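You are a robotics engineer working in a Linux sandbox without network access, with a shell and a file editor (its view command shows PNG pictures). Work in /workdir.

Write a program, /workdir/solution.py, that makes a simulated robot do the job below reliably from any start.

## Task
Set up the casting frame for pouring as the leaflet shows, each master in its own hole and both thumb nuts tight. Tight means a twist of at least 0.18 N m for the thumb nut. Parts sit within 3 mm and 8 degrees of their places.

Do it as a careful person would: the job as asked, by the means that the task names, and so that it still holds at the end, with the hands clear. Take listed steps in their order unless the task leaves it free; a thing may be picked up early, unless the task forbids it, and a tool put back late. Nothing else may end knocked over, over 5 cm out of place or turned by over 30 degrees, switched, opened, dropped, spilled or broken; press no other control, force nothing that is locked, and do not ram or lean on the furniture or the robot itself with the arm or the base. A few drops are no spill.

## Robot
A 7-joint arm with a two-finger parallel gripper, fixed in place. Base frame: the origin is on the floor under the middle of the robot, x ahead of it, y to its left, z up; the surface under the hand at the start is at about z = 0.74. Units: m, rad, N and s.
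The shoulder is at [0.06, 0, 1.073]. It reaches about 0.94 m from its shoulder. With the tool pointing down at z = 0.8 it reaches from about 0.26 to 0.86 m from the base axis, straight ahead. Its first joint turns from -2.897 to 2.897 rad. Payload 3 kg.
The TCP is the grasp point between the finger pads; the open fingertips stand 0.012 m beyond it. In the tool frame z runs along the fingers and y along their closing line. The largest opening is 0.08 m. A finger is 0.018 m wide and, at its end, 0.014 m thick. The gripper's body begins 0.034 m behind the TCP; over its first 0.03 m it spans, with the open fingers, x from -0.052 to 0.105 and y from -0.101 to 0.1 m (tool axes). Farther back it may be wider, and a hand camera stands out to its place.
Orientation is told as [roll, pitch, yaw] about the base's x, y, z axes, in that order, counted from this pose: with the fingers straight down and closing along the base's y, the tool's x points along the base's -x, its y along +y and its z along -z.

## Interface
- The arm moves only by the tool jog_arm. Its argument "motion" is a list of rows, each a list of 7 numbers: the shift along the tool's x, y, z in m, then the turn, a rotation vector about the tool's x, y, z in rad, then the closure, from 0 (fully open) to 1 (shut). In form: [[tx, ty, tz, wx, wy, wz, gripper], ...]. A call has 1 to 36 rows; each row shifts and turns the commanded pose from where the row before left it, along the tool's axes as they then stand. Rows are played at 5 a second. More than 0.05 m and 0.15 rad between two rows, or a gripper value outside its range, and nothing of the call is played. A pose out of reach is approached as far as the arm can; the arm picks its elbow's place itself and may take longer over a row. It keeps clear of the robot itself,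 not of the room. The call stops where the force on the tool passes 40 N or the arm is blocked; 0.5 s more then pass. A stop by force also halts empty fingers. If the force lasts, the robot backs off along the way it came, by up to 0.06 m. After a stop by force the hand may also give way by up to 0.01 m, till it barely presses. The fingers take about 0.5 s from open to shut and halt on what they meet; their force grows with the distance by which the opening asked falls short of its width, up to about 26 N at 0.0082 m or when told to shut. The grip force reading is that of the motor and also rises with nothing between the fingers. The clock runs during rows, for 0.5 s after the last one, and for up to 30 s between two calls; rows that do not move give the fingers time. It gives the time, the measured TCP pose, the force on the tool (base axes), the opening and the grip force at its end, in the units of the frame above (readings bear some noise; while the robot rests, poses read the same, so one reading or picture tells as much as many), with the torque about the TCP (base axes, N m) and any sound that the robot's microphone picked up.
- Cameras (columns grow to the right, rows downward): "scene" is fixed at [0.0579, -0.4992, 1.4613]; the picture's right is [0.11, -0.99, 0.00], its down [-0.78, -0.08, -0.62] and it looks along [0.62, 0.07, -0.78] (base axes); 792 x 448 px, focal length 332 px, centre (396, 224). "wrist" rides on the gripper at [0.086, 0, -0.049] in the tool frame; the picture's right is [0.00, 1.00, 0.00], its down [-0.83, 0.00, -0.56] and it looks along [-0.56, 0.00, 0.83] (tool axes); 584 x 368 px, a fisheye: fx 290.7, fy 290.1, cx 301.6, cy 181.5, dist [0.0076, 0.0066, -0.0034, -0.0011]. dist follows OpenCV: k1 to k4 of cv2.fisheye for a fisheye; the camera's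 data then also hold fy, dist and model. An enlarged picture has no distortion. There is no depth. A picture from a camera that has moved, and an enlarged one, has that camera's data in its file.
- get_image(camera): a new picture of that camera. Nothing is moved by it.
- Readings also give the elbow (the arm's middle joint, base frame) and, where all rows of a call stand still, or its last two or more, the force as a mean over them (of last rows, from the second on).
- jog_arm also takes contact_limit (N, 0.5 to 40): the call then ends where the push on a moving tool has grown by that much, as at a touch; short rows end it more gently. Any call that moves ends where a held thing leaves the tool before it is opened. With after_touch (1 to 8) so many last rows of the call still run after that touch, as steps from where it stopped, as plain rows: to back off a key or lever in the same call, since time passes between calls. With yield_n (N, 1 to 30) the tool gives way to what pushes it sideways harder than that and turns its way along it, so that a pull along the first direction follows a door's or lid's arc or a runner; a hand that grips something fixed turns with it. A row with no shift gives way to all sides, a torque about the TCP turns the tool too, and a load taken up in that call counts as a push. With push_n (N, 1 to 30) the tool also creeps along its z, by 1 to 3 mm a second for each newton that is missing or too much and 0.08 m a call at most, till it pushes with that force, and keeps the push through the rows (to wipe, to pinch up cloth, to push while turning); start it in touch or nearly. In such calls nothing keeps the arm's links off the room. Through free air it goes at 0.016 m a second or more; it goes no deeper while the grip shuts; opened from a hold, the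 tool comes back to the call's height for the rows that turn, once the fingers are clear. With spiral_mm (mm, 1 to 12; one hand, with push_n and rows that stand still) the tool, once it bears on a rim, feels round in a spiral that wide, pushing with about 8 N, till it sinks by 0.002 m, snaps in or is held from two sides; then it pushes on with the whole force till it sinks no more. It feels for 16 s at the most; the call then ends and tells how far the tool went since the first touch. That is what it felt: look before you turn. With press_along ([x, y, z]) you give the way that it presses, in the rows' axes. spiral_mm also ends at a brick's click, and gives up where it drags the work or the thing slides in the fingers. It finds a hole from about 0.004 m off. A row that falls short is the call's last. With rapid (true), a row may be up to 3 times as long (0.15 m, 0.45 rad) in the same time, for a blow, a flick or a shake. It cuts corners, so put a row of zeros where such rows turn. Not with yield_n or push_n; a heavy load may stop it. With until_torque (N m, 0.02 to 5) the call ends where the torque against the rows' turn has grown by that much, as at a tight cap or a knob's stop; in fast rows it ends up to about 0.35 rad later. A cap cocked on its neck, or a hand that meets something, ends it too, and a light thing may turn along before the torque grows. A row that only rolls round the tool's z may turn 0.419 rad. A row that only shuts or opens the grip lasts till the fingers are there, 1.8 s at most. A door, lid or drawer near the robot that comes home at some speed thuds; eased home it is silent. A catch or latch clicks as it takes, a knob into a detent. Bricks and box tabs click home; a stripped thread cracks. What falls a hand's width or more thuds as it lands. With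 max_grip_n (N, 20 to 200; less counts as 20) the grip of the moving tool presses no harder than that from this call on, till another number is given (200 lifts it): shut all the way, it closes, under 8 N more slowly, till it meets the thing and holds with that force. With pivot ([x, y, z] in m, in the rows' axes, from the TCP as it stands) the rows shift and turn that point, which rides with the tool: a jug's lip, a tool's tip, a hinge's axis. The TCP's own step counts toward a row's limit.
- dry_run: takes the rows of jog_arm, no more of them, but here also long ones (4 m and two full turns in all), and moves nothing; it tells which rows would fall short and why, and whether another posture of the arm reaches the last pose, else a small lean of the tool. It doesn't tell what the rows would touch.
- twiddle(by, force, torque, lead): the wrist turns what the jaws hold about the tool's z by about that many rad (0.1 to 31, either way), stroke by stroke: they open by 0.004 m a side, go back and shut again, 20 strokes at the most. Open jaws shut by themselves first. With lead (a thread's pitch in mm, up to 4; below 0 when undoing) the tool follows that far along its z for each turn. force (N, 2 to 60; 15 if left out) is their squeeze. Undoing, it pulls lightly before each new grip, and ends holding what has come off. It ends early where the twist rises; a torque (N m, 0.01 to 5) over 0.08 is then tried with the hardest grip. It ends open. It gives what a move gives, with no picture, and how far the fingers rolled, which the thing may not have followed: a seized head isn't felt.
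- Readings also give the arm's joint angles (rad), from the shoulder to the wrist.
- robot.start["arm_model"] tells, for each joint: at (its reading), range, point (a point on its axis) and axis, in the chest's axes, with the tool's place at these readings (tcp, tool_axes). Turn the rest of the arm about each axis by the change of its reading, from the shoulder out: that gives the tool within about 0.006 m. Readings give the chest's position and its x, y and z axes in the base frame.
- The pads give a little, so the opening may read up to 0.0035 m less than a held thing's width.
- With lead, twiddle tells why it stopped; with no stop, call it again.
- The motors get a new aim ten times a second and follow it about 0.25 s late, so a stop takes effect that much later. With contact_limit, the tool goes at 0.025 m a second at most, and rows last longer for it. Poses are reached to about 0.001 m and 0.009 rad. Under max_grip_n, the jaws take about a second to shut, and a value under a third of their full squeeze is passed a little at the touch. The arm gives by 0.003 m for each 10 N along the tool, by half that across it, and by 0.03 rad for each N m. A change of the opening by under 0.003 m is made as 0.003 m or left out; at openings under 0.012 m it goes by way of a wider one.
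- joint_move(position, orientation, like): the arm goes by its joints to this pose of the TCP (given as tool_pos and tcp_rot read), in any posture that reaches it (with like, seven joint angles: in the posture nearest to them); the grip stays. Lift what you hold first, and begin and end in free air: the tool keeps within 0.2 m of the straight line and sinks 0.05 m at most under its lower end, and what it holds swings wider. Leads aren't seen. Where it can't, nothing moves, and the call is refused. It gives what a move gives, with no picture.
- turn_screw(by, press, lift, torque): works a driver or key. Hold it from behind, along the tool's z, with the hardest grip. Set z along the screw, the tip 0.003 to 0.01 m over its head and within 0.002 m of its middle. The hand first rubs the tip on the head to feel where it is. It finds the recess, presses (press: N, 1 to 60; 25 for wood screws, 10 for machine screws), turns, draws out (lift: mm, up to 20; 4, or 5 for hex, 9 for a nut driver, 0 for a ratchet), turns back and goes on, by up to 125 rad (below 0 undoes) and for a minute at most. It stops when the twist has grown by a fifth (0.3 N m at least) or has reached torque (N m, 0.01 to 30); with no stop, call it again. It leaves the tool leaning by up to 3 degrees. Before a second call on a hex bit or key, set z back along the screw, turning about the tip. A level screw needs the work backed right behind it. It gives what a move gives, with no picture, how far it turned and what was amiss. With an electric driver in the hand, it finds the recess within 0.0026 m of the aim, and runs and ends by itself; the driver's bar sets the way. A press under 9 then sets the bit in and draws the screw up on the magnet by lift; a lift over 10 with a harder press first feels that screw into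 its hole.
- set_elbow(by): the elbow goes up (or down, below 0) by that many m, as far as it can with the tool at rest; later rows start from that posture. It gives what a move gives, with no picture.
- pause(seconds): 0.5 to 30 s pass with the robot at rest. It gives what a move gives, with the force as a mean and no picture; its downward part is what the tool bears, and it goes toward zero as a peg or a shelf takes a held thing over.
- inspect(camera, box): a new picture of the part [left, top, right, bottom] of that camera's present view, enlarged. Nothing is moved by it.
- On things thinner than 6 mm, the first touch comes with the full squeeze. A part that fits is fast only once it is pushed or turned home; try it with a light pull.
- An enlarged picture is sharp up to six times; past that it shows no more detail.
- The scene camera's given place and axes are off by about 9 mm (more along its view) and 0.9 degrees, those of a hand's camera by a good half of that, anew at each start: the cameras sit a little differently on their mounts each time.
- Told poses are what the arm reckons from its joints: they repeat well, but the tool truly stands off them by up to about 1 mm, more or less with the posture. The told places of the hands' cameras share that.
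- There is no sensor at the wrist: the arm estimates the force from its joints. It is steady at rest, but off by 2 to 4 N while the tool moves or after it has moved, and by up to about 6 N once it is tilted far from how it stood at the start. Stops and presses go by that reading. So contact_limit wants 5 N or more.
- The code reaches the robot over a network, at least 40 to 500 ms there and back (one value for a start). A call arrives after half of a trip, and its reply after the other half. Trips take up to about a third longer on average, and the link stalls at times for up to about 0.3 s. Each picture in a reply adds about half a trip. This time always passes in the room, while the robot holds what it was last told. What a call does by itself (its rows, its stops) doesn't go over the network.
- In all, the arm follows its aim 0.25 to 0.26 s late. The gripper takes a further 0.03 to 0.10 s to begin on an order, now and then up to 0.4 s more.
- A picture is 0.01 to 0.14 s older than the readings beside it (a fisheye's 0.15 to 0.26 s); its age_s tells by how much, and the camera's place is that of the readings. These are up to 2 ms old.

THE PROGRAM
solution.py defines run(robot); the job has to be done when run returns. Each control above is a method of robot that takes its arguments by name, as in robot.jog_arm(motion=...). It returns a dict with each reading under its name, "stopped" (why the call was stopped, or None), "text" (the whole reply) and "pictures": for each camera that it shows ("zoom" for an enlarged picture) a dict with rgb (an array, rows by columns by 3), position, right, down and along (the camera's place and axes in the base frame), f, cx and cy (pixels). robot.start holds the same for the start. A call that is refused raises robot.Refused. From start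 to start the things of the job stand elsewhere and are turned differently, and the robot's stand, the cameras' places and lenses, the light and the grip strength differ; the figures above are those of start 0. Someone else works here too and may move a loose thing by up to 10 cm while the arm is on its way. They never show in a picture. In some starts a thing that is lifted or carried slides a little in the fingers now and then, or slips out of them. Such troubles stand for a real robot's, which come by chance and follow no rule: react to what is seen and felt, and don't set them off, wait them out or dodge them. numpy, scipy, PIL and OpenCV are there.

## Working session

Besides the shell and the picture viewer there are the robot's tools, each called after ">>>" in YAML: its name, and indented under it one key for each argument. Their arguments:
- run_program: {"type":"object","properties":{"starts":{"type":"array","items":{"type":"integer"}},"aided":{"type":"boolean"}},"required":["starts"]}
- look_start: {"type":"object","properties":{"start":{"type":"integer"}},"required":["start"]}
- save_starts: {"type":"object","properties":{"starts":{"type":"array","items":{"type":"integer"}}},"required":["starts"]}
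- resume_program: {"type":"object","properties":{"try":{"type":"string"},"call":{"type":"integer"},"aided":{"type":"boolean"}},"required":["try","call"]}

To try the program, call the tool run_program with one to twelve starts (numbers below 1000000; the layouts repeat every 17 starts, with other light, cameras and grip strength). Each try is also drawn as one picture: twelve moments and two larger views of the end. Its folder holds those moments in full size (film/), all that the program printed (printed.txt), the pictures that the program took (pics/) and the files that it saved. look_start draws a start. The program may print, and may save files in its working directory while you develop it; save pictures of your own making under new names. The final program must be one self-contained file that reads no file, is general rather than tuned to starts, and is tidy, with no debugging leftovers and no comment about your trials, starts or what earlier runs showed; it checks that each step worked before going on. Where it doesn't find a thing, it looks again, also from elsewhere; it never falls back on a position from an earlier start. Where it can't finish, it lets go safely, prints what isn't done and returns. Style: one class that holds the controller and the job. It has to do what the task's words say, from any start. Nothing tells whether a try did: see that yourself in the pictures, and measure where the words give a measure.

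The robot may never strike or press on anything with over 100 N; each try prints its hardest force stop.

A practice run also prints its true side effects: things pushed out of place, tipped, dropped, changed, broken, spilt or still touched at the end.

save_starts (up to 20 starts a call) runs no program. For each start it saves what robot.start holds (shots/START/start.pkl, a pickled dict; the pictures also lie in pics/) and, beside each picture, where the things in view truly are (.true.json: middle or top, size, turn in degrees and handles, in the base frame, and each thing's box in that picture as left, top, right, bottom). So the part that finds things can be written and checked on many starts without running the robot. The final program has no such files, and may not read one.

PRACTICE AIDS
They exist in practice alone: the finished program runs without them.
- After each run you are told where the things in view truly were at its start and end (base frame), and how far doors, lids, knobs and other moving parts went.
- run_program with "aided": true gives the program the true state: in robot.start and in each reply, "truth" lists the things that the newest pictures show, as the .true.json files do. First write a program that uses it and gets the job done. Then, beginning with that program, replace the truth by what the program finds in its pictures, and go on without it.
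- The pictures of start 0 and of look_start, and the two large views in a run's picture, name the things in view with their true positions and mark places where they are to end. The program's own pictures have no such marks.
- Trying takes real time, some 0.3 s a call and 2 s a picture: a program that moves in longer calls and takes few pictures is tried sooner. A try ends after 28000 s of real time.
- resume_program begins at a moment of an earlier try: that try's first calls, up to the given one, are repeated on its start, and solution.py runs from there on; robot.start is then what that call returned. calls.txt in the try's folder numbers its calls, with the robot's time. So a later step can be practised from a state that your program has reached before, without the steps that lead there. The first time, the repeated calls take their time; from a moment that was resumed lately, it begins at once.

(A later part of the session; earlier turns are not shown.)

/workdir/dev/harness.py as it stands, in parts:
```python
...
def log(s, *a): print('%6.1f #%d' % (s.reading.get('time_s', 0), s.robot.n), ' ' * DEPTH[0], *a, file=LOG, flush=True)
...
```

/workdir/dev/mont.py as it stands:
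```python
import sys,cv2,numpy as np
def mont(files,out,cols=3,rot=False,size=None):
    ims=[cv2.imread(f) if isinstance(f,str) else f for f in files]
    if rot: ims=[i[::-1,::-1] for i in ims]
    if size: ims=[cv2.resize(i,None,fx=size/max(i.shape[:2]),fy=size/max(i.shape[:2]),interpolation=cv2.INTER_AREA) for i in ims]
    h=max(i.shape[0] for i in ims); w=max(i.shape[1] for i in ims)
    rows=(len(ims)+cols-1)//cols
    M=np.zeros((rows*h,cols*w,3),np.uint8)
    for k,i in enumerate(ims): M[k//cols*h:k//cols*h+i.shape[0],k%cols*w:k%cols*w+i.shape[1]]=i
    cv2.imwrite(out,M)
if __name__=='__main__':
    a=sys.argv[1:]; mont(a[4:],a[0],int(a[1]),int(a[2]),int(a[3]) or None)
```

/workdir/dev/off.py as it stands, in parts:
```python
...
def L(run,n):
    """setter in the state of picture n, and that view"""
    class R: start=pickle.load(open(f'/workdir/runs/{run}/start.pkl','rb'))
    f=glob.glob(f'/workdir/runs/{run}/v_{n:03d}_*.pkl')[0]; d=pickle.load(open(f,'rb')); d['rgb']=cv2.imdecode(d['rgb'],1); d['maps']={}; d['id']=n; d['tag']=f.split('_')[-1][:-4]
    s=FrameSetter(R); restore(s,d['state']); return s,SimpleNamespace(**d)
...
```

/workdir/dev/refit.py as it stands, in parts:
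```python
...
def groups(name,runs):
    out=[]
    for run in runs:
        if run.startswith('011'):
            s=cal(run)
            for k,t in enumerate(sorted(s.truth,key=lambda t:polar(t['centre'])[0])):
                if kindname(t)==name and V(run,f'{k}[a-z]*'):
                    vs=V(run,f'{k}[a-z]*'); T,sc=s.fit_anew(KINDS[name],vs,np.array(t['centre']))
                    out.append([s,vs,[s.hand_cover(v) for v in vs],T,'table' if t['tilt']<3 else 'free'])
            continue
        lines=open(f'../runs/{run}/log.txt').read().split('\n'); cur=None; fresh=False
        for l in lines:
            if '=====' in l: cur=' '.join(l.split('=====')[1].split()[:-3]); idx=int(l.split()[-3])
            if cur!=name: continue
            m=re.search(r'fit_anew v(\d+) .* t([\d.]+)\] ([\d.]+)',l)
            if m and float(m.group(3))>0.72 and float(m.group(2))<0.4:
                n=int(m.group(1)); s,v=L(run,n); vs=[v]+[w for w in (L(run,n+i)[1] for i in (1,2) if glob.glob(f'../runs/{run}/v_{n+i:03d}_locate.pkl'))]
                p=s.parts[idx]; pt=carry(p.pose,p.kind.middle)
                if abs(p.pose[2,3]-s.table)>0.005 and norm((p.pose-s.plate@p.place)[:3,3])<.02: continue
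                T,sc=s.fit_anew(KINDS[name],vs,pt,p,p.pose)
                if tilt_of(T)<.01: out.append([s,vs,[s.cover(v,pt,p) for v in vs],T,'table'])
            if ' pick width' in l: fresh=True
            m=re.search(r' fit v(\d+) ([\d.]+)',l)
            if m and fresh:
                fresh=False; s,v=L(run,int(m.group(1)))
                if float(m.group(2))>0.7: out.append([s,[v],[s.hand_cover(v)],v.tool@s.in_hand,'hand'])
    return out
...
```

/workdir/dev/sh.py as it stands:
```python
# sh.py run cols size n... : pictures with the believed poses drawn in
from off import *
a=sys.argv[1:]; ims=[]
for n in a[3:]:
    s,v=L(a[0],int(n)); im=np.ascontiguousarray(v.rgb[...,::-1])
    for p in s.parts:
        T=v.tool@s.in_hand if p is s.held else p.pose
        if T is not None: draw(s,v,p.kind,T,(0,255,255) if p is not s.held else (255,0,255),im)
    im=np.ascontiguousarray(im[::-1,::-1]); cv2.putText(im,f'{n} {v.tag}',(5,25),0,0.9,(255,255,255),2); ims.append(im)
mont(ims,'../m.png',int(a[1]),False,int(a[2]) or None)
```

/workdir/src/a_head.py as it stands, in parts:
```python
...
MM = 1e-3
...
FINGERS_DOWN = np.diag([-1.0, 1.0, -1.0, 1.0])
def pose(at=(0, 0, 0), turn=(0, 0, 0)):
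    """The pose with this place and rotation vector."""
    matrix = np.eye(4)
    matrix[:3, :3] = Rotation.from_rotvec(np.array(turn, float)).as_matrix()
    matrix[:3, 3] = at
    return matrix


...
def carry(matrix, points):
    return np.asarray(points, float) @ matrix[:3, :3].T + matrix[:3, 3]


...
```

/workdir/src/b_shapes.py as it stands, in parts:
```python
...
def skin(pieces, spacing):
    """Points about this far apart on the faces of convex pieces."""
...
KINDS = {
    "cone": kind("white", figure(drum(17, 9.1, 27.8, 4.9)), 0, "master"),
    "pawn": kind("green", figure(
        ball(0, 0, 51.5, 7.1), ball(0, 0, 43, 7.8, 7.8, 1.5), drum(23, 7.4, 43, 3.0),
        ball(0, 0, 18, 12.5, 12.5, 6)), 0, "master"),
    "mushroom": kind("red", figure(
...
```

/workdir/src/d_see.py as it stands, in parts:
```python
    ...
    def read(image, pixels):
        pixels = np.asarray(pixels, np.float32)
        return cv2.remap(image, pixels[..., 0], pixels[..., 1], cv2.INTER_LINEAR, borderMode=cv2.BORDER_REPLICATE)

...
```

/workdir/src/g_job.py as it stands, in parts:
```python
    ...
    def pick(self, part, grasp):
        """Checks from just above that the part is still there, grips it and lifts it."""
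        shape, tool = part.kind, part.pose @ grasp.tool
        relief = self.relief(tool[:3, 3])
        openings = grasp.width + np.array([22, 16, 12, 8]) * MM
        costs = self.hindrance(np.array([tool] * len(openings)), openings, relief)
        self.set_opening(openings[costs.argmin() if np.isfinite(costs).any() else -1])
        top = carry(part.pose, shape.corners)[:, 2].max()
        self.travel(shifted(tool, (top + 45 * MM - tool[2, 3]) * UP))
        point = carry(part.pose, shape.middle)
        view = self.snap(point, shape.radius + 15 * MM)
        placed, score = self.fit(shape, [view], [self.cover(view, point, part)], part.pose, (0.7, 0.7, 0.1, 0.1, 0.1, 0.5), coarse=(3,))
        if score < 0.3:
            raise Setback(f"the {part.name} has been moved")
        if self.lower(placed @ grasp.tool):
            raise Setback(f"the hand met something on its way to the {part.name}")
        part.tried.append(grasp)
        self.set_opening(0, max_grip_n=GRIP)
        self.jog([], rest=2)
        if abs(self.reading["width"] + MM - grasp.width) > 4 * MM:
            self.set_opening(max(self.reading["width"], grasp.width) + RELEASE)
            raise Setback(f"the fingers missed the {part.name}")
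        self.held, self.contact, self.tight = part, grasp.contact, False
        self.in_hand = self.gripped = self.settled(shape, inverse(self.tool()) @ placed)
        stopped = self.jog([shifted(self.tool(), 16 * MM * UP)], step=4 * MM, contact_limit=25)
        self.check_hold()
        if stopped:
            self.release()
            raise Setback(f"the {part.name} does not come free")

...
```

```bash
cd /workdir; grep -n "=====" runs/016_start0/log.txt | awk '{printf "%s ", $0; if (NR%3==0) print ""}' | sed 's/=====//g; s/  */ /g' | cut -c1-220; echo; awk '/===== tighten_nuts/{f=1} f' runs/016_start0/log.txt | grep -v "lower False\| fit v" | head -60 | cut -c1-250
```

```text
5: 53.6 #38 cone move 0 0 real 80 24: 120.0 #69 cone move 1 0 real 124 27: 128.9 #75 mushroom move 0 1 real 131 
44: 175.8 #106 mushroom move 1 1 real 165 47: 184.0 #112 penguin move 0 2 real 173 72: 269.3 #168 penguin move 1 2 real 252 
88: 336.2 #199 penguin move 2 2 real 294 91: 344.8 #205 pawn move 0 3 real 302 106: 393.8 #236 pawn move 1 3 real 337 
109: 402.2 #242 cone move 0 4 real 343 124: 451.3 #273 cone move 1 4 real 384 127: 461.1 #279 rabbit move 0 5 real 392 
142: 508.2 #310 rabbit move 1 5 real 431 145: 520.6 #316 owl move 0 6 real 440 161: 576.9 #348 owl move 1 6 real 490 
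164: 585.9 #354 cat move 0 7 real 498 181: 630.2 #385 cat move 1 7 real 538 184: 638.5 #391 review 
203: 647.8 #397 long wall move 0 8 real 554 218: 693.6 #428 long wall move 1 8 real 600 221: 702.9 #434 long wall move 0 9 real 608 
236: 744.6 #465 long wall move 1 9 real 646 239: 753.9 #471 review 262: 762.1 #477 short wall move 0 10 real 660 
278: 817.3 #508 short wall move 1 10 real 725 281: 826.7 #514 short wall move 0 11 real 732 324: 922.1 #569 short wall move 1 11 real 891 
327: 931.7 #575 review 354: 940.2 #581 clamp bar move 0 12 real 905 370: 990.7 #612 clamp bar move 1 12 real 953 
373: 999.6 #618 review 392:1007.7 #624 thumb nut move 0 13 real 965 484:1159.2 #757 thumb nut move 1 13 real 1115 
573:1316.5 #890 thumb nut move 2 13 real 1292 663:1470.3 #1023 thumb nut move 3 13 real 1429 754:1631.7 #1155 thumb nut move 4 13 real 1589 
844:1794.3 #1288 thumb nut move 5 13 real 1759 923:1915.8 #1392 thumb nut move 6 13 real 1882 926:1925.2 #1398 thumb nut move 0 14 real 1888 
998:2028.4 #1493 thumb nut move 1 14 real 1978 1001:2037.4 #1499 review 1024:2046.4 #1505 tighten_nuts 
1150:2949.1 #1729 stand_clear 

2046.4 #1505  ===== tighten_nuts
2051.8 #1509  sight_nut [-1.1 -3.0 8.2 y-0.0 t0.2] TRUE [('casti', 0.74, 0, -88.0), ('clamp', 0.821, 0, -88.0), ('thumb', 0.84, 0, 8.0), ('thumb', 0.84, 0, 63.0)]
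2056.8 #1514  sight_nut [-1.0 -3.1 8.0 y-0.0 t0.3] TRUE [('casti', 0.74, 0, -88.0), ('clamp', 0.821, 0, -88.0), ('thumb', 0.84, 0, 8.0), ('thumb', 0.84, 0, 63.0)]
2110.0 #1516       ! twiddle  force: [-0.9, -0.1, -1.3] wrist_torque: [0.28, -0.06, -0.1] width: 0.0455 fingers rolled: 12.008
2111.2 #1517  turn_nut 12.0 False tool [0.8 0.2 13.2 y38.2 t0.8]
2111.2 #1518  sight_nut [-1.2 -3.7 5.6 y-0.0 t0.5] TRUE [('casti', 0.74, 0, -88.0), ('clamp', 0.821, 0, -88.0), ('thumb', 0.84, 0, 8.0), ('thumb', 0.838, 0, 96.0)]
2153.8 #1520       ! twiddle  force: [-0.1, -0.3, -0.3] wrist_torque: [0.42, -0.06, -0.07] width: 0.0455 fingers rolled: 12.008
2155.1 #1521  turn_nut 12.0 False tool [0.4 0.7 12.9 y-109.2 t0.4]
2155.1 #1522  sight_nut [-0.6 -2.3 3.2 y0.0 t0.3] TRUE [('casti', 0.74, 0, -88.0), ('clamp', 0.821, 0, -88.0), ('thumb', 0.84, 0, 8.0), ('thumb', 0.836, 0, 128.0)]
2204.5 #1524       ! twiddle  force: [0.1, -0.7, -0.8] wrist_torque: [0.3, -0.04, -0.2] width: 0.0455 fingers rolled: 9.913
2205.7 #1525  turn_nut 9.9 False tool [-1.0 -0.9 14.9 y42.1 t1.3]
2205.7 #1526  sight_nut [-2.7 -3.4 1.1 y-0.0 t0.3] TRUE [('casti', 0.74, 0, -87.0), ('clamp', 0.821, 0, -87.0), ('thumb', 0.84, 0, 9.0), ('thumb', 0.834, 0, -80.0)]
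2212.1 #1531  sight_nut [-0.7 3.8 8.0 y0.0 t0.3] TRUE [('casti', 0.74, 0, -87.0), ('clamp', 0.821, 0, -87.0), ('thumb', 0.84, 0, 9.0), ('thumb', 0.834, 0, -80.0)]
2217.3 #1536  sight_nut [-0.5 3.7 7.8 y0.0 t0.6] TRUE [('casti', 0.74, 0, -87.0), ('clamp', 0.821, 0, -87.0), ('thumb', 0.84, 0, 9.0), ('thumb', 0.834, 0, -80.0)]
2268.0 #1538       ! twiddle  force: [-0.5, 0.4, -0.7] wrist_torque: [0.21, -0.06, -0.16] width: 0.0451 fingers rolled: 12.008
2268.8 #1539  turn_nut 12.0 False tool [0.2 -0.4 14.7 y18.0 t0.3]
2268.8 #1540  sight_nut [-0.8 3.1 5.2 y0.0 t0.2] TRUE [('casti', 0.74, 0, -88.0), ('clamp', 0.821, 0, -88.0), ('thumb', 0.838, 0, 40.0), ('thumb', 0.834, 0, -80.0)]
2311.3 #1542       ! twiddle  force: [0.2, 0.2, -0.2] wrist_torque: [0.12, 0.14, 0.04] width: 0.0451 fingers rolled: 12.008
2312.6 #1543  turn_nut 12.0 False tool [0.6 0.8 13.6 y-129.4 t0.5]
2312.6 #1544  sight_nut [0.2 4.2 3.1 y-0.0 t0.2] TRUE [('casti', 0.74, 0, -88.0), ('clamp', 0.821, 0, -88.0), ('thumb', 0.835, 0, 72.0), ('thumb', 0.834, 0, -80.0)]
2353.2 #1546       ! twiddle  force: [0.3, -0.2, 0.3] wrist_torque: [0.25, 0.01, -0.12] width: 0.0451 fingers rolled: 9.547
2354.0 #1547  turn_nut 9.6 False tool [-0.6 -0.5 13.7 y-137.5 t0.5]
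2354.0 #1548  sight_nut [0.4 4.3 1.3 y-0.0 t0.3] TRUE [('casti', 0.74, 0, -88.0), ('clamp', 0.821, 0, -88.0), ('thumb', 0.834, 0, -116.0), ('thumb', 0.834, 0, -80.0)]
2362.6 #1553  sight_nut [-2.9 -2.3 1.3 y-0.0 t0.4] TRUE [('casti', 0.74, 0, -88.0), ('clamp', 0.821, 0, -88.0), ('thumb', 0.834, 0, -116.0), ('thumb', 0.834, 0, -80.0)]
2384.6 #1558       ! twiddle  force: [-0.1, -0.7, 0.3] wrist_torque: [0.24, -0.1, -0.14] width: 0.0453 fingers rolled: 3.002
2385.8 #1559  turn_nut 3.0 False tool [0.9 0.2 15.3 y-46.3 t0.7]
2390.7 #1563  sight_nut [-1.4 4.0 1.2 y0.0 t0.1] TRUE [('casti', 0.74, 0, -88.0), ('clamp', 0.821, 0, -88.0), ('thumb', 0.834, 0, -116.0), ('thumb', 0.833, 0, 110.0)]
2411.8 #1568       ! twiddle  force: [0.7, -0.5, -0.1] wrist_torque: [0.17, 0.0, -0.16] width: 0.0449 fingers rolled: 3.002
2413.1 #1569  turn_nut 3.0 False tool [0.5 0.2 15.7 y-65.7 t0.6]
2418.8 #1573  sight_nut [-3.2 -2.3 1.1 y-0.0 t0.5] TRUE [('casti', 0.74, 0, -88.0), ('clamp', 0.821, 0, -88.0), ('thumb', 0.833, 0, 70.0), ('thumb', 0.833, 0, 110.0)]
2450.9 #1578       ! twiddle  force: [0.6, 0.4, -0.4] wrist_torque: [0.29, 0.2, -0.03] width: 0.0442 fingers rolled: 3.002
2452.1 #1579  turn_nut 3.0 False tool [0.8 -0.1 17.2 y-44.2 t0.7]
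2457.0 #1583  sight_nut [-1.7 4.4 0.6 y0.0 t0.5] TRUE [('casti', 0.74, 0, -88.0), ('clamp', 0.821, 0, -88.0), ('thumb', 0.833, 0, 70.0), ('thumb', 0.833, 0, 37.0)]
2478.6 #1588       ! twiddle  force: [-0.9, 0.7, -0.3] wrist_torque: [0.13, 0.05, -0.22] width: 0.046 fingers rolled: 3.002
2479.4 #1589  turn_nut 3.0 False tool [0.5 0.5 16.4 y-66.5 t0.5]
2485.1 #1593  sight_nut [-3.2 -2.3 0.7 y-0.0 t0.5] TRUE [('casti', 0.74, 0, -88.0), ('clamp', 0.821, 0, -88.0), ('thumb', 0.833, 0, -25.0), ('thumb', 0.833, 0, 37.0)]
2509.6 #1598       ! twiddle  force: [1.6, 0.4, -0.6] wrist_torque: [0.07, 0.21, -0.15] width: 0.0462 fingers rolled: 3.002
2510.3 #1599  turn_nut 3.0 False tool [1.2 -0.2 16.2 y-45.4 t0.5]
2515.0 #1603  sight_nut [-1.8 4.6 0.3 y0.0 t0.4] TRUE [('casti', 0.74, 0, -88.0), ('clamp', 0.821, 0, -88.0), ('thumb', 0.833, 0, -25.0), ('thumb', 0.833, 0, 37.0)]
2539.6 #1608       ! twiddle  force: [-0.4, 0.7, 0.2] wrist_torque: [0.01, -0.11, -0.14] width: 0.0447 fingers rolled: 3.002
2540.8 #1609  turn_nut 3.0 False tool [1.0 -0.3 16.1 y-65.7 t0.7]
2546.7 #1613  sight_nut [-3.1 -2.1 0.7 y-0.0 t0.4] TRUE [('casti', 0.74, 0, -88.0), ('clamp', 0.821, 0, -88.0), ('thumb', 0.833, 0, -33.0), ('thumb', 0.833, 0, 37.0)]
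2578.2 #1618       ! twiddle  force: [-0.6, 0.3, -0.8] wrist_torque: [0.0, 0.1, -0.23] width: 0.0462 fingers rolled: 3.002
2579.0 #1619  turn_nut 3.0 False tool [0.2 0.3 16.1 y-44.6 t0.5]
2583.7 #1623  sight_nut [-1.9 4.2 0.3 y0.0 t0.5] TRUE [('casti', 0.74, 0, -88.0), ('clamp', 0.821, 0, -88.0), ('thumb', 0.833, 0, -33.0), ('thumb', 0.833, 0, 37.0)]
2614.0 #1628       ! twiddle  force: [-0.1, 0.3, -0.3] wrist_torque: [0.25, -0.02, -0.18] width: 0.0447 fingers rolled: 3.002
2615.3 #1629  turn_nut 3.0 False tool [1.1 -1.1 16.4 y-65.1 t0.8]
2621.0 #1633  sight_nut [-3.1 -2.1 0.7 y-0.0 t0.4] TRUE [('casti', 0.74, 0, -88.0), ('clamp', 0.821, 0, -88.0), ('thumb', 0.833, 0, -36.0), ('thumb', 0.833, 0, 37.0)]
2643.8 #1638       ! twiddle  force: [-0.3, 0.2, -0.5] wrist_torque: [0.22, -0.05, -0.09] width: 0.0453 fingers rolled: 3.002
2645.1 #1639  turn_nut 3.0 False tool [0.7 0.2 15.6 y-45.7 t0.5]
2649.7 #1643  sight_nut [-2.3 4.6 0.4 y0.0 t0.4] TRUE [('casti', 0.74, 0, -88.0), ('clamp', 0.821, 0, -88.0), ('thumb', 0.833, 0, -36.0), ('thumb', 0.833, 0, 37.0)]
2684.3 #1648       ! twiddle the twist at the wrist rose to the torque asked for force: [0.5, 0.1, -0.6] wrist_torque: [0.12, 0.1, -0.06] width: 0.0458 fingers rolled: 1.204
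2685.6 #1649  turn_nut 3.0 True tool [1.1 -1.3 16.2 y-85.9 t0.3]
2691.9 #1653  sight_nut [-3.3 -2.4 1.0 y-0.0 t0.4] TRUE [('casti', 0.74, 0, -88.0), ('clamp', 0.821, 0, -88.0), ('thumb', 0.833, 0, -41.0), ('thumb', 0.833, 0, 37.0)]
2714.9 #1658       ! twiddle  force: [-0.9, -0.3, -0.5] wrist_torque: [0.15, 0.03, -0.07] width: 0.0453 fingers rolled: 3.002
2715.7 #1659  turn_nut 3.0 False tool [0.6 -0.0 16.5 y-46.1 t0.4]
2720.6 #1663  sight_nut [-2.5 3.9 0.4 y0.0 t0.4] TRUE [('casti', 0.74, 0, -88.0), ('clamp', 0.821, 0, -88.0), ('thumb', 0.833, 0, -41.0), ('thumb', 0.833, 0, 37.0)]
2750.9 #1668       ! twiddle  force: [-0.5, 0.7, -0.9] wrist_torque: [0.05, 0.0, -0.18] width: 0.0453 fingers rolled: 3.002
2751.7 #1669  turn_nut 3.0 False tool [0.5 0.0 17.1 y-65.9 t0.7]
2757.4 #1673  sight_nut [-3.2 -2.4 0.6 y-0.0 t0.5] TRUE [('casti', 0.74, 0, -88.0), ('clamp', 0.821, 0, -88.0), ('thumb', 0.833, 0, -42.0), ('thumb', 0.833, 0, 37.0)]
```

```bash
cd /workdir && awk '/===== tighten_nuts/{f=1} f' runs/016_start1/log.txt | grep "twiddle\|sight_nut\|SETB" | sed "s/('casti', 0.74, 0, //; s/('clamp', //; s/('thumb', //g; s/force: .*wrist_torque//" | head -48 | cut -c1-200; grep -n "twiddle" -A3 runs/010_start0/printed.txt | head -40 | cut -c1-250
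```

```text
1828.2 #1084  sight_nut [-1.0 -2.7 8.3 y-0.0 t0.3] TRUE [-99.0), 0.821, 0, 81.0), 0.84, 0, -159.0), 0.84, 0, -102.0)]
1834.5 #1089  sight_nut [-1.1 -3.0 8.5 y-0.0 t0.4] TRUE [-99.0), 0.821, 0, 81.0), 0.84, 0, -159.0), 0.84, 0, -102.0)]
1885.4 #1091       ! twiddle  : [0.15, -0.16, -0.23] width: 0.0449 fingers rolled: 12.008
1886.9 #1093  sight_nut [-1.4 -3.2 6.0 y-0.0 t0.5] TRUE [-99.0), 0.821, 0, 81.0), 0.838, 0, -128.0), 0.84, 0, -101.0)]
1930.6 #1095       ! twiddle  : [0.23, 0.04, -0.19] width: 0.0448 fingers rolled: 12.008
1931.6 #1097  sight_nut [-0.3 -2.1 3.4 y-0.0 t0.3] TRUE [-99.0), 0.821, 0, 81.0), 0.836, 0, -98.0), 0.84, 0, -101.0)]
1980.8 #1099       ! twiddle  : [0.06, -0.02, -0.03] width: 0.0447 fingers rolled: 11.188
1982.3 #1101  sight_nut [-1.4 -1.8 1.2 y0.0 t0.3] TRUE [-99.0), 0.821, 0, 81.0), 0.833, 0, -20.0), 0.84, 0, -101.0)]
1989.1 #1106  sight_nut [-0.6 4.0 8.2 y0.0 t0.1] TRUE [-99.0), 0.821, 0, 81.0), 0.833, 0, -20.0), 0.84, 0, -101.0)]
1995.6 #1111  sight_nut [-0.6 3.9 8.1 y0.0 t0.3] TRUE [-99.0), 0.821, 0, 81.0), 0.833, 0, -20.0), 0.84, 0, -101.0)]
2046.6 #1113       ! twiddle  : [0.19, -0.2, 0.06] width: 0.0456 fingers rolled: 12.008
2047.5 #1115  sight_nut [-0.9 3.7 5.8 y-0.0 t0.2] TRUE [-99.0), 0.821, 0, 81.0), 0.833, 0, -21.0), 0.838, 0, -63.0)]
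2089.4 #1117       ! twiddle  : [-0.04, -0.22, -0.09] width: 0.0447 fingers rolled: 12.008
2090.8 #1119  sight_nut [0.6 4.4 3.4 y-0.0 t0.5] TRUE [-99.0), 0.821, 0, 81.0), 0.833, 0, -21.0), 0.835, 0, -31.0)]
2139.5 #1121       ! twiddle  : [-0.15, -0.16, -0.06] width: 0.0447 fingers rolled: 11.275
2140.9 #1123  sight_nut [-1.2 4.9 1.2 y0.0 t0.4] TRUE [-99.0), 0.821, 0, 81.0), 0.833, 0, -21.0), 0.833, 0, 43.0)]
2148.5 #1128  sight_nut [-1.5 -2.1 1.6 y-0.0 t0.3] TRUE [-99.0), 0.821, 0, 81.0), 0.833, 0, -21.0), 0.833, 0, 43.0)]
2171.7 #1133       ! twiddle  : [-0.14, -0.22, -0.02] width: 0.0456 fingers rolled: 3.002
2178.3 #1138  sight_nut [-1.6 4.6 1.4 y0.0 t0.2] TRUE [-99.0), 0.821, 0, 81.0), 0.833, 0, 174.0), 0.833, 0, 43.0)]
2211.3 #1143       ! twiddle it turns too hard, or the strokes slip, at about 0.29 N m : [-0.03, -0.33, -0.11] width: 0.0456 fingers rolled: 2.443
2212.8 #1144  SETBACK in turn_nut a thumb nut could not be turned: it turns too hard, or the strokes slip, at about 0.29 N m
2259.8 #1173  sight_nut [-0.7 -3.1 0.8 y-0.0 t0.4] TRUE [-99.0), 0.821, 0, 81.0), 0.833, 0, 174.0), 0.833, 0, -137.0)]
2266.3 #1178  sight_nut [-0.8 -2.9 0.6 y-0.0 t0.4] TRUE [-99.0), 0.821, 0, 81.0), 0.833, 0, 174.0), 0.833, 0, -137.0)]
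2273.3 #1183  sight_nut [0.4 3.2 0.9 y0.0 t0.6] TRUE [-99.0), 0.821, 0, 81.0), 0.833, 0, 174.0), 0.833, 0, -137.0)]
2279.7 #1188  sight_nut [0.6 3.1 0.3 y0.0 t0.4] TRUE [-99.0), 0.821, 0, 81.0), 0.833, 0, 174.0), 0.833, 0, -137.0)]
2286.8 #1193  sight_nut [-0.5 -3.1 1.0 y-0.0 t0.4] TRUE [-99.0), 0.821, 0, 81.0), 0.833, 0, 174.0), 0.833, 0, -137.0)]
2311.0 #1198       ! twiddle  : [0.2, 0.03, -0.16] width: 0.0458 fingers rolled: 3.002
2319.5 #1203  sight_nut [0.7 3.7 0.5 y0.0 t0.3] TRUE [-99.0), 0.821, 0, 81.0), 0.833, 0, 174.0), 0.833, 0, -137.0)]
2343.0 #1208       ! twiddle  : [0.05, -0.05, -0.17] width: 0.0454 fingers rolled: 3.002
2350.7 #1213  sight_nut [-0.8 -2.8 0.9 y-0.0 t0.3] TRUE [-99.0), 0.821, 0, 81.0), 0.833, 0, 174.0), 0.833, 0, -153.0)]
2374.7 #1218       ! twiddle  : [-0.21, -0.33, -0.03] width: 0.0456 fingers rolled: 3.002
2381.2 #1223  sight_nut [0.3 3.8 0.5 y0.0 t0.2] TRUE [-99.0), 0.821, 0, 81.0), 0.833, 0, 174.0), 0.833, 0, -153.0)]
2414.8 #1228       ! twiddle  : [0.02, 0.0, -0.2] width: 0.0448 fingers rolled: 3.002
2422.9 #1233  sight_nut [-0.7 -2.8 0.8 y-0.0 t0.4] TRUE [-99.0), 0.821, 0, 81.0), 0.833, 0, 174.0), 0.833, 0, -157.0)]
2446.1 #1238       ! twiddle  : [0.05, -0.12, 0.04] width: 0.0456 fingers rolled: 3.002
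2453.0 #1243  sight_nut [0.2 3.5 0.7 y0.0 t0.3] TRUE [-99.0), 0.821, 0, 81.0), 0.833, 0, 174.0), 0.833, 0, -157.0)]
2485.3 #1248       ! twiddle  : [0.16, -0.1, -0.18] width: 0.0442 fingers rolled: 3.002
2493.1 #1253  sight_nut [-0.6 -2.9 0.8 y-0.0 t0.4] TRUE [-99.0), 0.821, 0, 81.0), 0.833, 0, 174.0), 0.833, 0, -157.0)]
2517.2 #1258       ! twiddle  : [-0.01, 0.0, 0.02] width: 0.0458 fingers rolled: 3.002
2524.2 #1263  sight_nut [0.0 3.7 0.4 y0.0 t0.3] TRUE [-99.0), 0.821, 0, 81.0), 0.833, 0, 174.0), 0.833, 0, -157.0)]
2542.7 #1268       ! twiddle the twist at the wrist rose to the torque asked for : [0.11, 0.06, -0.03] width: 0.0449 fingers rolled: 0.017
2549.5 #1273  sight_nut [-0.5 -2.7 0.9 y-0.0 t0.4] TRUE [-99.0), 0.821, 0, 81.0), 0.833, 0, 174.0), 0.833, 0, -157.0)]
2579.5 #1278       ! twiddle the twist at the wrist rose to the torque asked for : [0.03, 0.03, 0.03] width: 0.0456 fingers rolled: 2.426
2586.5 #1283  sight_nut [0.3 4.1 0.5 y0.0 t0.3] TRUE [-99.0), 0.821, 0, 81.0), 0.833, 0, 174.0), 0.833, 0, -157.0)]
2617.5 #1288       ! twiddle  : [0.08, 0.0, -0.2] width: 0.0442 fingers rolled: 3.002
2624.9 #1293  sight_nut [-0.5 -2.3 0.7 y-0.0 t0.4] TRUE [-99.0), 0.821, 0, 81.0), 0.833, 0, 174.0), 0.833, 0, -157.0)]
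2647.2 #1298       ! twiddle  : [0.02, 0.01, -0.15] width: 0.0458 fingers rolled: 3.002
2654.1 #1303  sight_nut [-0.2 4.2 0.6 y0.0 t0.2] TRUE [-99.0), 0.821, 0, 81.0), 0.833, 0, 174.0), 0.833, 0, -157.0)]
```

```bash
cd /workdir && sed -n 47,72p runs/016_start0/log.txt | cut -c1-200; echo; awk '/===== penguin/{f=1} f' runs/016_start3/log.txt | grep -v "lower False" | head -70 | cut -c1-200
```

```text
 184.0 #112  ===== penguin move 0 2 real 173
 196.0 #118  fit_anew v41 [785.6 -413.2 739.2 y-33.6 t0.0] 0.97
 196.0 #118  plan_placing at [-2.  -1.9 42.5] pitch 12 w 22.2 goal [656.4 11.8 749.2 y-87.9 t0.0]
 202.5 #121  fit v44 0.98 moved [-0.4 0.2 -0.0 y-0.1 t0.0]
 208.6 #125  lower False miss [-0.   0.2  0.1]
 211.9 #128  pick width 17.6 force [0.2, 1.4, -0.2] [ 7.2  1.3 44.5] [ -1.6  11.9 -14.7]
 217.2 #130  fit v45 0.39 moved [-1.1 0.2 -0.1 y0.1 t1.0]
 217.2 #130  fit v45 0.97 moved [2.5 -6.7 0.9 y-1.4 t10.9]
 217.2 #130  fit v45 0.57 moved [9.7 -4.3 3.7 y-4.8 t15.4]
 217.2 #130  measure_held [ 6.4 -5.8 43.8] [-12.6  12.  -15. ] TRUE d[-0.6 -0.8 -0.1] tilt 11 vs 11
 217.2 #131  fit_plate v46 0.79 moved [-0.2 -0.0 0.0 y0.1 t0.0]
 223.9 #135  lower False miss [-0.1 -0.1 -0.5]
 223.9 #136  fit v47 0.19 moved [0.0 0.0 -0.0 y-0.0 t0.2]
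 223.9 #136  fit v47 0.19 moved [0.0 0.0 -0.1 y0.1 t0.6]
 223.9 #136  fit v47 0.19 moved [8.7 4.0 0.9 y-5.7 t6.2]
 223.9 #136  SETBACK in measure_held the penguin does not sit in the fingers as it should
 226.7 #137  plan_parking penguin at [-3.2 -3.6 44.4] pitch 17 w 17.6 goal [428.0 310.0 739.2 y15.0 t0.0]
 231.9 #139  fit v48 0.96 moved [0.1 0.1 -0.1 y0.0 t0.2]
 231.9 #139  measure_held [ 6.3 -5.8 43.9] [-12.6  11.8 -15. ] TRUE d[ 0.3  0.5 -1.6] tilt 0 vs 0
 237.3 #143  lower False miss [-1.   0.  -0.5]
 239.2 #144       ! jog_arm stopped in row 7: the force on the tool changed by as much a force: [-0.3, 1.7, 0.1] wrist_torque: [-0.01, -0.05, -0.1] width: 0.0176
 243.7 #147  set_down 
 244.9 #148  empty_hand 
 269.3 #168  fit_plate v56 0.66 moved [0.1 -1.0 -0.0 y0.2 t0.0]
 269.3 #168  spot_parts leaflet [872.8 -124.7 739.3 y-88.4 t0.0] missing []
 269.3 #168  ===== penguin move 1 2 real 252

 218.7 #120  ===== penguin move 0 2 real 224
 230.2 #126  fit_anew v43 [493.7 -251.1 740.0 y13.3 t0.0] 0.93
 230.2 #126  plan_placing at [-0.  -1.2 39.9] pitch 0 w 23.0 goal [639.4 -36.0 749.9 y-94.7 t0.0]
 235.3 #129  fit v46 0.96 moved [0.0 -0.5 -0.0 y-0.1 t0.0]
 246.1 #136  pick width 19.9 force [-0.4, -0.8, 0.4] [-0.3  1.4 39.7] [  0.5   0.1 -15. ]
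 247.7 #137       ! jog_arm stopped in row 4: the held thing left the tool; the commande force: [0.3, -0.8, 0.1] wrist_torque: [-0.08, -0.08, -0.1] width: 0.0 heard: thud
 247.7 #137  SETBACK in travel the penguin slipped out of the fingers
 249.8 #139  empty_hand 
 274.6 #159  fit_plate v54 0.65 moved [0.6 -1.4 -0.0 y-0.1 t0.0]
 274.6 #159  spot_parts leaflet [839.6 -104.3 740.0 y-91.8 t0.0] missing []
 274.6 #159  ===== penguin move 1 2 real 304
 316.0 #165  fit_anew v57 [437.9 -195.6 754.4 y29.3 t98.8] 0.90
 316.0 #165  plan_parking penguin at [ 8.9 -9.2 21.3] pitch 90 w 23.5 goal [396.8 -452.2 754.4 y74.3 t98.8]
 323.9 #168  fit v60 0.95 moved [-0.6 -0.4 0.3 y-0.0 t0.0]
 334.0 #175  pick width 22.3 force [0.4, 0.3, -0.8] [-21.3   0.2  12.8] [-35.3 -84.6  35.4]
 338.6 #177  fit v61 0.96 moved [0.6 0.8 -0.2 y0.2 t4.0]
 338.6 #177  measure_held [-21.5   1.2  12.9] [-32.5 -85.6  38.7] TRUE d[-1.1  1.8 -0.1] tilt 98 vs 98
 346.5 #182       ! jog_arm stopped in row 7: the force on the tool changed by as much a force: [1.0, 0.0, 0.9] wrist_torque: [-0.2, 0.06, 0.25] width: 0.0221
 351.5 #185  set_down 
 351.5 #185  ===== penguin move 2 2 real 344
 361.7 #191  fit_anew v62 [397.7 -452.3 754.0 y74.2 t98.6] 0.93
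 361.7 #191  plan_parking penguin at [ 7.3 -7.7 18.1] pitch 115 w 23.5 goal [417.4 -606.3 754.3 y59.2 t98.6]
 369.3 #194  fit v65 0.93 moved [-0.2 -0.3 0.1 y0.0 t0.0]
 379.4 #201  pick width 21.8 force [0.3, -2.1, -1.2] [-21.    0.3   2.4] [ -44.6 -108.2   28.7]
 383.1 #203  fit v66 0.71 moved [1.2 0.0 0.8 y-4.8 t2.1]
 383.1 #203  fit v66 0.95 moved [0.9 -0.2 0.1 y-2.3 t9.2]
 383.1 #203  fit v66 0.95 moved [4.5 -4.9 -0.8 y-2.2 t9.2]
 383.1 #203  measure_held [-20.6   0.8   1.7] [ -44.5 -118.    25.5] TRUE d[-0.1  1.8 -0. ] tilt 108 vs 107
 390.6 #207       ! jog_arm stopped in row 7: the force on the tool changed by as much a force: [-0.9, -1.0, -0.5] wrist_torque: [0.02, -0.15, 0.14] width: 0.0218
 395.6 #210  set_down 
 395.6 #210  ===== penguin move 3 2 real 375
 406.2 #216  fit_anew v67 [418.6 -606.5 753.9 y59.3 t98.8] 0.89
 406.2 #216  plan_parking penguin at [ 7.3 -7.7 18.1] pitch 115 w 23.5 goal [398.6 -445.4 754.4 y89.3 t98.8]
 413.6 #219  fit v70 0.91 moved [-0.1 -0.2 0.2 y-0.0 t0.0]
 424.1 #226  pick width 22.3 force [-0.9, -0.3, -0.3] [-21.6   0.3   2. ] [ -44.7 -108.3   28.8]
 427.7 #228  fit v71 0.93 moved [0.5 -0.4 0.2 y0.1 t0.8]
 427.7 #228  measure_held [-21.2   0.4   1.5] [ -44.6 -109.    29.4] TRUE d[-0.3  1.6 -0. ] tilt 98 vs 99
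 436.0 #233       ! jog_arm stopped in row 8: the force on the tool changed by as much a force: [0.3, -0.2, 1.1] wrist_torque: [-0.04, -0.18, 0.12] width: 0.0225
 441.5 #236  set_down 
 441.5 #236  ===== penguin move 4 2 real 406
 450.9 #242  fit_anew v72 [399.1 -444.5 754.0 y89.0 t98.5] 0.93
 450.9 #242  plan_parking penguin at [ 7.8 -8.2 21.3] pitch 90 w 23.5 goal [425.4 -598.3 754.2 y59.0 t98.5]
 459.2 #245  fit v75 0.94 moved [-0.4 -0.4 0.5 y-0.0 t0.0]
 469.1 #252  pick width 22.3 force [0.6, -0.2, -0.4] [-21.9   0.3  12.1] [-34.9 -84.8  35.1]
 472.6 #254  fit v76 0.98 moved [-0.0 -0.3 -0.0 y0.1 t0.3]
 472.6 #254  measure_held [-21.9   0.   11.9] [-34.9 -85.   35.4] TRUE d[-0.6  1.3  0.4] tilt 99 vs 99
 480.9 #259       ! jog_arm stopped in row 9: the force on the tool changed by as much a force: [0.3, -0.6, 1.0] wrist_torque: [-0.01, -0.02, 0.15] width: 0.0223
 485.9 #262  set_down 
 485.9 #262  ===== penguin move 5 2 real 436
 495.9 #268  fit_anew v77 [426.1 -598.5 754.1 y59.5 t98.8] 0.93
 495.9 #268  plan_parking penguin at [ 6.1 -6.4 21.3] pitch 90 w 23.5 goal [392.9 -448.1 754.4 y74.5 t98.8]
 503.2 #271  fit v80 0.95 moved [-0.6 -0.6 0.5 y0.0 t0.1]
 513.4 #278  pick width 22.5 force [-0.6, 0.3, 0.1] [-21.6   0.2   9.2] [-35.6 -85.2  35.3]
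 516.9 #280  fit v81 0.98 moved [0.1 -0.4 -0.2 y0.1 t0.3]
 516.9 #280  measure_held [-21.9  -0.    8.9] [-35.6 -85.5  35.5] TRUE d[-0.5  1.4 -0.6] tilt 98 vs 99
 524.2 #285       ! jog_arm stopped in row 4: the force on the tool changed by as much a force: [-0.6, 1.1, 0.1] wrist_torque: [-0.3, -0.13, 0.12] width: 0.0225
 529.5 #288  set_down 
 529.5 #288  ===== penguin move 6 2 real 467
 539.6 #294  fit_anew v82 [392.5 -447.7 754.1 y74.7 t98.7] 0.92
 539.6 #294  plan_parking penguin at [ 6.1 -6.4 21.3] pitch 90 w 23.5 goal [437.5 -594.1 754.4 y59.7 t98.7]
 547.6 #297  fit v85 0.95 moved [-0.3 -0.4 0.4 y0.0 t0.1]
 557.4 #304  pick width 22.5 force [1.2, -0.1, -0.6] [-21.1   0.2   9.6] [-35.3 -84.7  35.1]
 560.9 #306  fit v86 0.99 moved [-0.0 -0.4 -0.2 y0.5 t0.3]
 560.9 #306  measure_held [-21.3  -0.1   9.4] [-35.6 -84.9  35.6] TRUE d[-0.1  1.7  0. ] tilt 98 vs 99
 569.1 #311       ! jog_arm stopped in row 8: the force on the tool changed by as much a force: [-0.6, 0.0, 0.9] wrist_torque: [-0.09, -0.08, 0.1] width: 0.0225
 574.1 #314  set_down 
 574.1 #314  ===== penguin move 7 2 real 498
 584.4 #320  fit_anew v87 [437.8 -593.8 754.2 y59.7 t98.7] 0.93
 584.4 #320  plan_parking penguin at [ 7.8 -8.2 21.3] pitch 90 w 23.5 goal [392.9 -444.0 754.3 y74.7 t98.7]
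 591.9 #323  fit v90 0.96 moved [-0.4 -0.4 0.3 y0.0 t0.1]
```

```bash
cd /workdir/dev && cat > t25.py <<'E'
# logged grip widths against the shapes
from off import *
import re
name=sys.argv[1]; K=KINDS[name]; vis=skin(K.pieces,0.7*MM); hull=skin([np.vstack(K.pieces)],0.7*MM)
for run in sys.argv[2:]:
    cur=None; lines=open(f'../runs/{run}/log.txt').read().split('\n')
    for i,l in enumerate(lines):
        if '=====' in l: cur=l
        if 'plan_p' in l and ' w ' in l: plan=l[l.index(' at '):l.index(' goal')]
        if cur and name in cur and ('pick width' in l or 'fingers missed' in l):
            m=re.findall(r'\[([^\]]*)\]',l)
            if 'missed' in l: print(run,plan,'MISSED'); continue
            t,r=[np.array(x.split(),float) for x in m[-2:]]; T=FINGERS_DOWN@pose(turn=np.radians(r)); T[:3,3]=t*MM
            out=[]
            for P in vis,hull:
                x,y,z=carry(T,P).T; b=(np.abs(x)<9*MM)&(z<12*MM)&(z>-6*MM); out.append(np.ptp(y[b])*1e3)
            nxt=[q for q in lines[i+1:i+8] if 'measure_held' in q or 'SETBACK' in q]
            print(run,plan,'| read',re.search(r'width (\S+)',l)[1],'vis %.1f hull %.1f'%tuple(out),t,r,'->',nxt[0][14:75] if nxt else '')
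E
python3 t25.py penguin 013_start0 013_start3 015_start0 015_start3 016_start0 016_start1 016_start2 016_start3; grep -n "penguin" -A12 ../runs/015_start3/log.txt | sed -n 1,14p | cut -c1-170
```

```text
84: 540.4 #252  ===== penguin 2 real 469
85- 552.6 #258  fit_anew v95 [493.9 -251.0 739.8 y12.6 t0.0] 0.95
86- 552.6 #258  plan_placing at [-0.1 -0.1 32.6] pitch 0 w 19.0 goal [639.0 -35.7 749.7 y-95.1 t0.0]
87- 558.8 #261  fit v98 0.96 moved [-0.3 -0.0 0.0 y-0.0 t0.0]
88- 566.0 #265  lower False miss [-0.   0.2 -0.2]
89: 569.3 #268  SETBACK in pick the fingers missed the penguin
90- 573.8 #270  empty_hand 
91- 599.0 #290  fit_plate v106 0.66 moved [0.7 -0.5 -0.0 y-0.0 t0.0]
92- 599.0 #290  spot_parts leaflet [839.5 -105.1 739.7 y-92.3 t0.0] missing ['cone']
93- 640.0 #296  fit_anew v109 [493.8 -250.6 739.9 y12.7 t0.0] 0.90
94- 640.0 #296  plan_placing at [-0.1 -0.1 32.6] pitch 0 w 19.0 goal [638.5 -36.3 749.7 y-95.1 t0.0]
95- 645.6 #299  fit v112 0.96 moved [-0.2 -0.3 -0.0 y-0.1 t0.0]
96- 652.6 #303  lower False miss [-0.2 -0.5  0.7]
97: 655.9 #306  SETBACK in pick the fingers missed the penguinTraceback (most recent call last):
  File "/workdir/dev/t25.py", line 18, in <module>
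    print(run,plan,'| read',re.search(r'width (\S+)',l)[1],'vis %.1f hull %.1f'%tuple(out),t,r,'->',nxt[0][14:75] if nxt else '')
              ^^^^
NameError: name 'plan' is not defined. Did you mean: 'polar'?
```

```bash
cd /workdir/dev && sed -i "s/    cur=None; lines/    cur=None; plan=''; lines/" t25.py && python3 t25.py penguin 013_start0 013_start3 015_start0 015_start3 016_start0 016_start1 016_start2 016_start3 | cut -c1-250; python3 sh.py 016_start0 4 400 44 45 47 48; cp ../m.png ../m0.png; python3 - <<'E'
from off import *
ims=[]
for run,n in ('015_start3',98),('016_start0',45),('016_start3',46),('016_start3',76):
    s,v=L(run,n); ims.append(np.ascontiguousarray(v.rgb[::-1,::-1,::-1]))
a=cv2.imread('../m0.png'); mont(ims,'../m.png',4,False,400); cv2.imwrite('../m.png',np.vstack([a,cv2.imread('../m.png')]))
E
```

```text
013_start0  | read 17.8 vis 18.5 hull 19.9 [ 9.9  3.5 54.4] [-0.  12.3 -0.4] -> easure_held [ 9.4 -6.4 54.1] [-11.9  11.9  -1.5]
015_start0  at [-1.9 -1.1 35.2] pitch 24 w 19.0 | read 21.6 vis 19.3 hull 23.7 [11.9 -0.  33.5] [ -6.2  23.  -29.9] -> easure_held [11.8 -0.1 36.6] [ -7.4  22.9 -31.8] TRUE d[ 0.6 
015_start0  at [-0.1 -0.1 35.6] pitch 0 w 19.0 | read 21.6 vis 19.3 hull 23.7 [-0.3 -0.2 35.7] [ -0.3  -0.  -30.4] -> easure_held [-0.2 -0.  35.7] [ -0.2   0.1 -31. ] TRUE d[-0.1 
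015_start3  at [-0.1 -0.1 32.6] pitch 0 w 19.0 MISSED
015_start3  at [-0.1 -0.1 32.6] pitch 0 w 19.0 MISSED
015_start3  at [-0.1 -0.1 32.6] pitch 0 w 19.0 MISSED
015_start3  at [-0.1 -0.1 32.6] pitch 0 w 19.0 MISSED
015_start3  at [-0.1 -0.1 32.6] pitch 0 w 19.0 MISSED
015_start3  at [-0.1 -0.1 32.6] pitch 0 w 19.0 MISSED
015_start3  at [-0.1 -0.1 32.6] pitch 0 w 19.0 MISSED
015_start3  at [ 0.1  0.6 26.8] pitch 0 w 25.8 | read 24.8 vis 26.2 hull 26.5 [-0.  -0.5 27.1] [ 0.2 -0.2  0. ] -> easure_held [ 0.4 -1.2 27. ] [-0.9  0.1 -0.8] TRUE d[0.6 0.9 
016_start0  at [-2.  -1.9 42.5] pitch 12 w 22.2 | read 17.6 vis 21.4 hull 22.3 [ 7.2  1.3 44.5] [ -1.6  11.9 -14.7] -> easure_held [ 6.4 -5.8 43.8] [-12.6  12.  -15. ] TRUE d[-0.6 
016_start0  at [ 0.6 -0.3 33.9] pitch 0 w 24.5 | read 23.5 vis 18.9 hull 25.5 [-0.2  0.5 33.6] [  0.2   0.3 -15.3] -> easure_held [-0.  -0.4 33.6] [ -0.2   0.1 -15.9] TRUE d[-1.  
016_start1  at [-4.8  1.5 23.6] pitch 45 w 26.2 | read 25.1 vis 26.5 hull 26.4 [-12.9   0.2  20.6] [  63.4   -8.5 -153. ] -> easure_held [-12.5   0.3  20.4] [  62.9   -8.8 -153.2] TRUE d
016_start1  at [-1.2  0.1 32.1] pitch 0 w 25.3 | read 23.9 vis 18.9 hull 25.7 [ 1.5 -0.3 32.2] [   0.1   -0.3 -164.6] -> easure_held [ 2.1  0.5 32.2] [   0.4    0.5 -163.8] TRUE d[-0
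016_start2  at [-1.2  0.1 32.1] pitch 0 w 25.3 | read 23.8 vis 20.8 hull 25.9 [ 0.9 -0.3 31.9] [   0.4   -0.3 -165. ] -> easure_held [ 1.3 -0.  31.6] [   0.4   -0.2 -164.2] TRUE d[-0
016_start3  at [-0.  -1.2 39.9] pitch 0 w 23.0 | read 19.9 vis 18.9 hull 24.0 [-0.3  1.4 39.7] [  0.5   0.1 -15. ] -> ETBACK in travel the penguin slipped out of the fingers
016_start3  at [ 8.9 -9.2 21.3] pitch 90 w 23.5 | read 22.3 vis 24.0 hull 24.0 [-21.3   0.2  12.8] [-35.3 -84.6  35.4] -> easure_held [-21.5   1.2  12.9] [-32.5 -85.6  38.7] TRUE d[-1
016_start3  at [ 7.3 -7.7 18.1] pitch 115 w 23.5 | read 21.8 vis 24.0 hull 24.0 [-21.    0.3   2.4] [ -44.6 -108.2   28.7] -> easure_held [-20.6   0.8   1.7] [ -44.5 -118.    25.5] TRUE d
016_start3  at [ 7.3 -7.7 18.1] pitch 115 w 23.5 | read 22.3 vis 24.0 hull 24.0 [-21.6   0.3   2. ] [ -44.7 -108.3   28.8] -> easure_held [-21.2   0.4   1.5] [ -44.6 -109.    29.4] TRUE d
016_start3  at [ 7.8 -8.2 21.3] pitch 90 w 23.5 | read 22.3 vis 24.0 hull 24.0 [-21.9   0.3  12.1] [-34.9 -84.8  35.1] -> easure_held [-21.9   0.   11.9] [-34.9 -85.   35.4] TRUE d[-0
016_start3  at [ 6.1 -6.4 21.3] pitch 90 w 23.5 | read 22.5 vis 24.0 hull 24.0 [-21.6   0.2   9.2] [-35.6 -85.2  35.3] -> easure_held [-21.9  -0.    8.9] [-35.6 -85.5  35.5] TRUE d[-0
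016_start3  at [ 6.1 -6.4 21.3] pitch 90 w 23.5 | read 22.5 vis 24.0 hull 24.0 [-21.1   0.2   9.6] [-35.3 -84.7  35.1] -> easure_held [-21.3  -0.1   9.4] [-35.6 -84.9  35.6] TRUE d[-0
016_start3  at [ 7.8 -8.2 21.3] pitch 90 w 23.5 | read 22.3 vis 24.0 hull 24.0 [-21.2   0.2  11.1] [-35.2 -84.8  35.2] -> easure_held [-20.7   0.1  11.2] [-34.2 -84.8  35. ] TRUE d[-0
016_start3  at [ 7.8 -8.2 21.3] pitch 90 w 23.5 | read 22.3 vis 23.9 hull 23.9 [-20.9   0.4  11.1] [-34.7 -85.3  35.2] -> ETBACK in travel the penguin slipped out of the fingers
```

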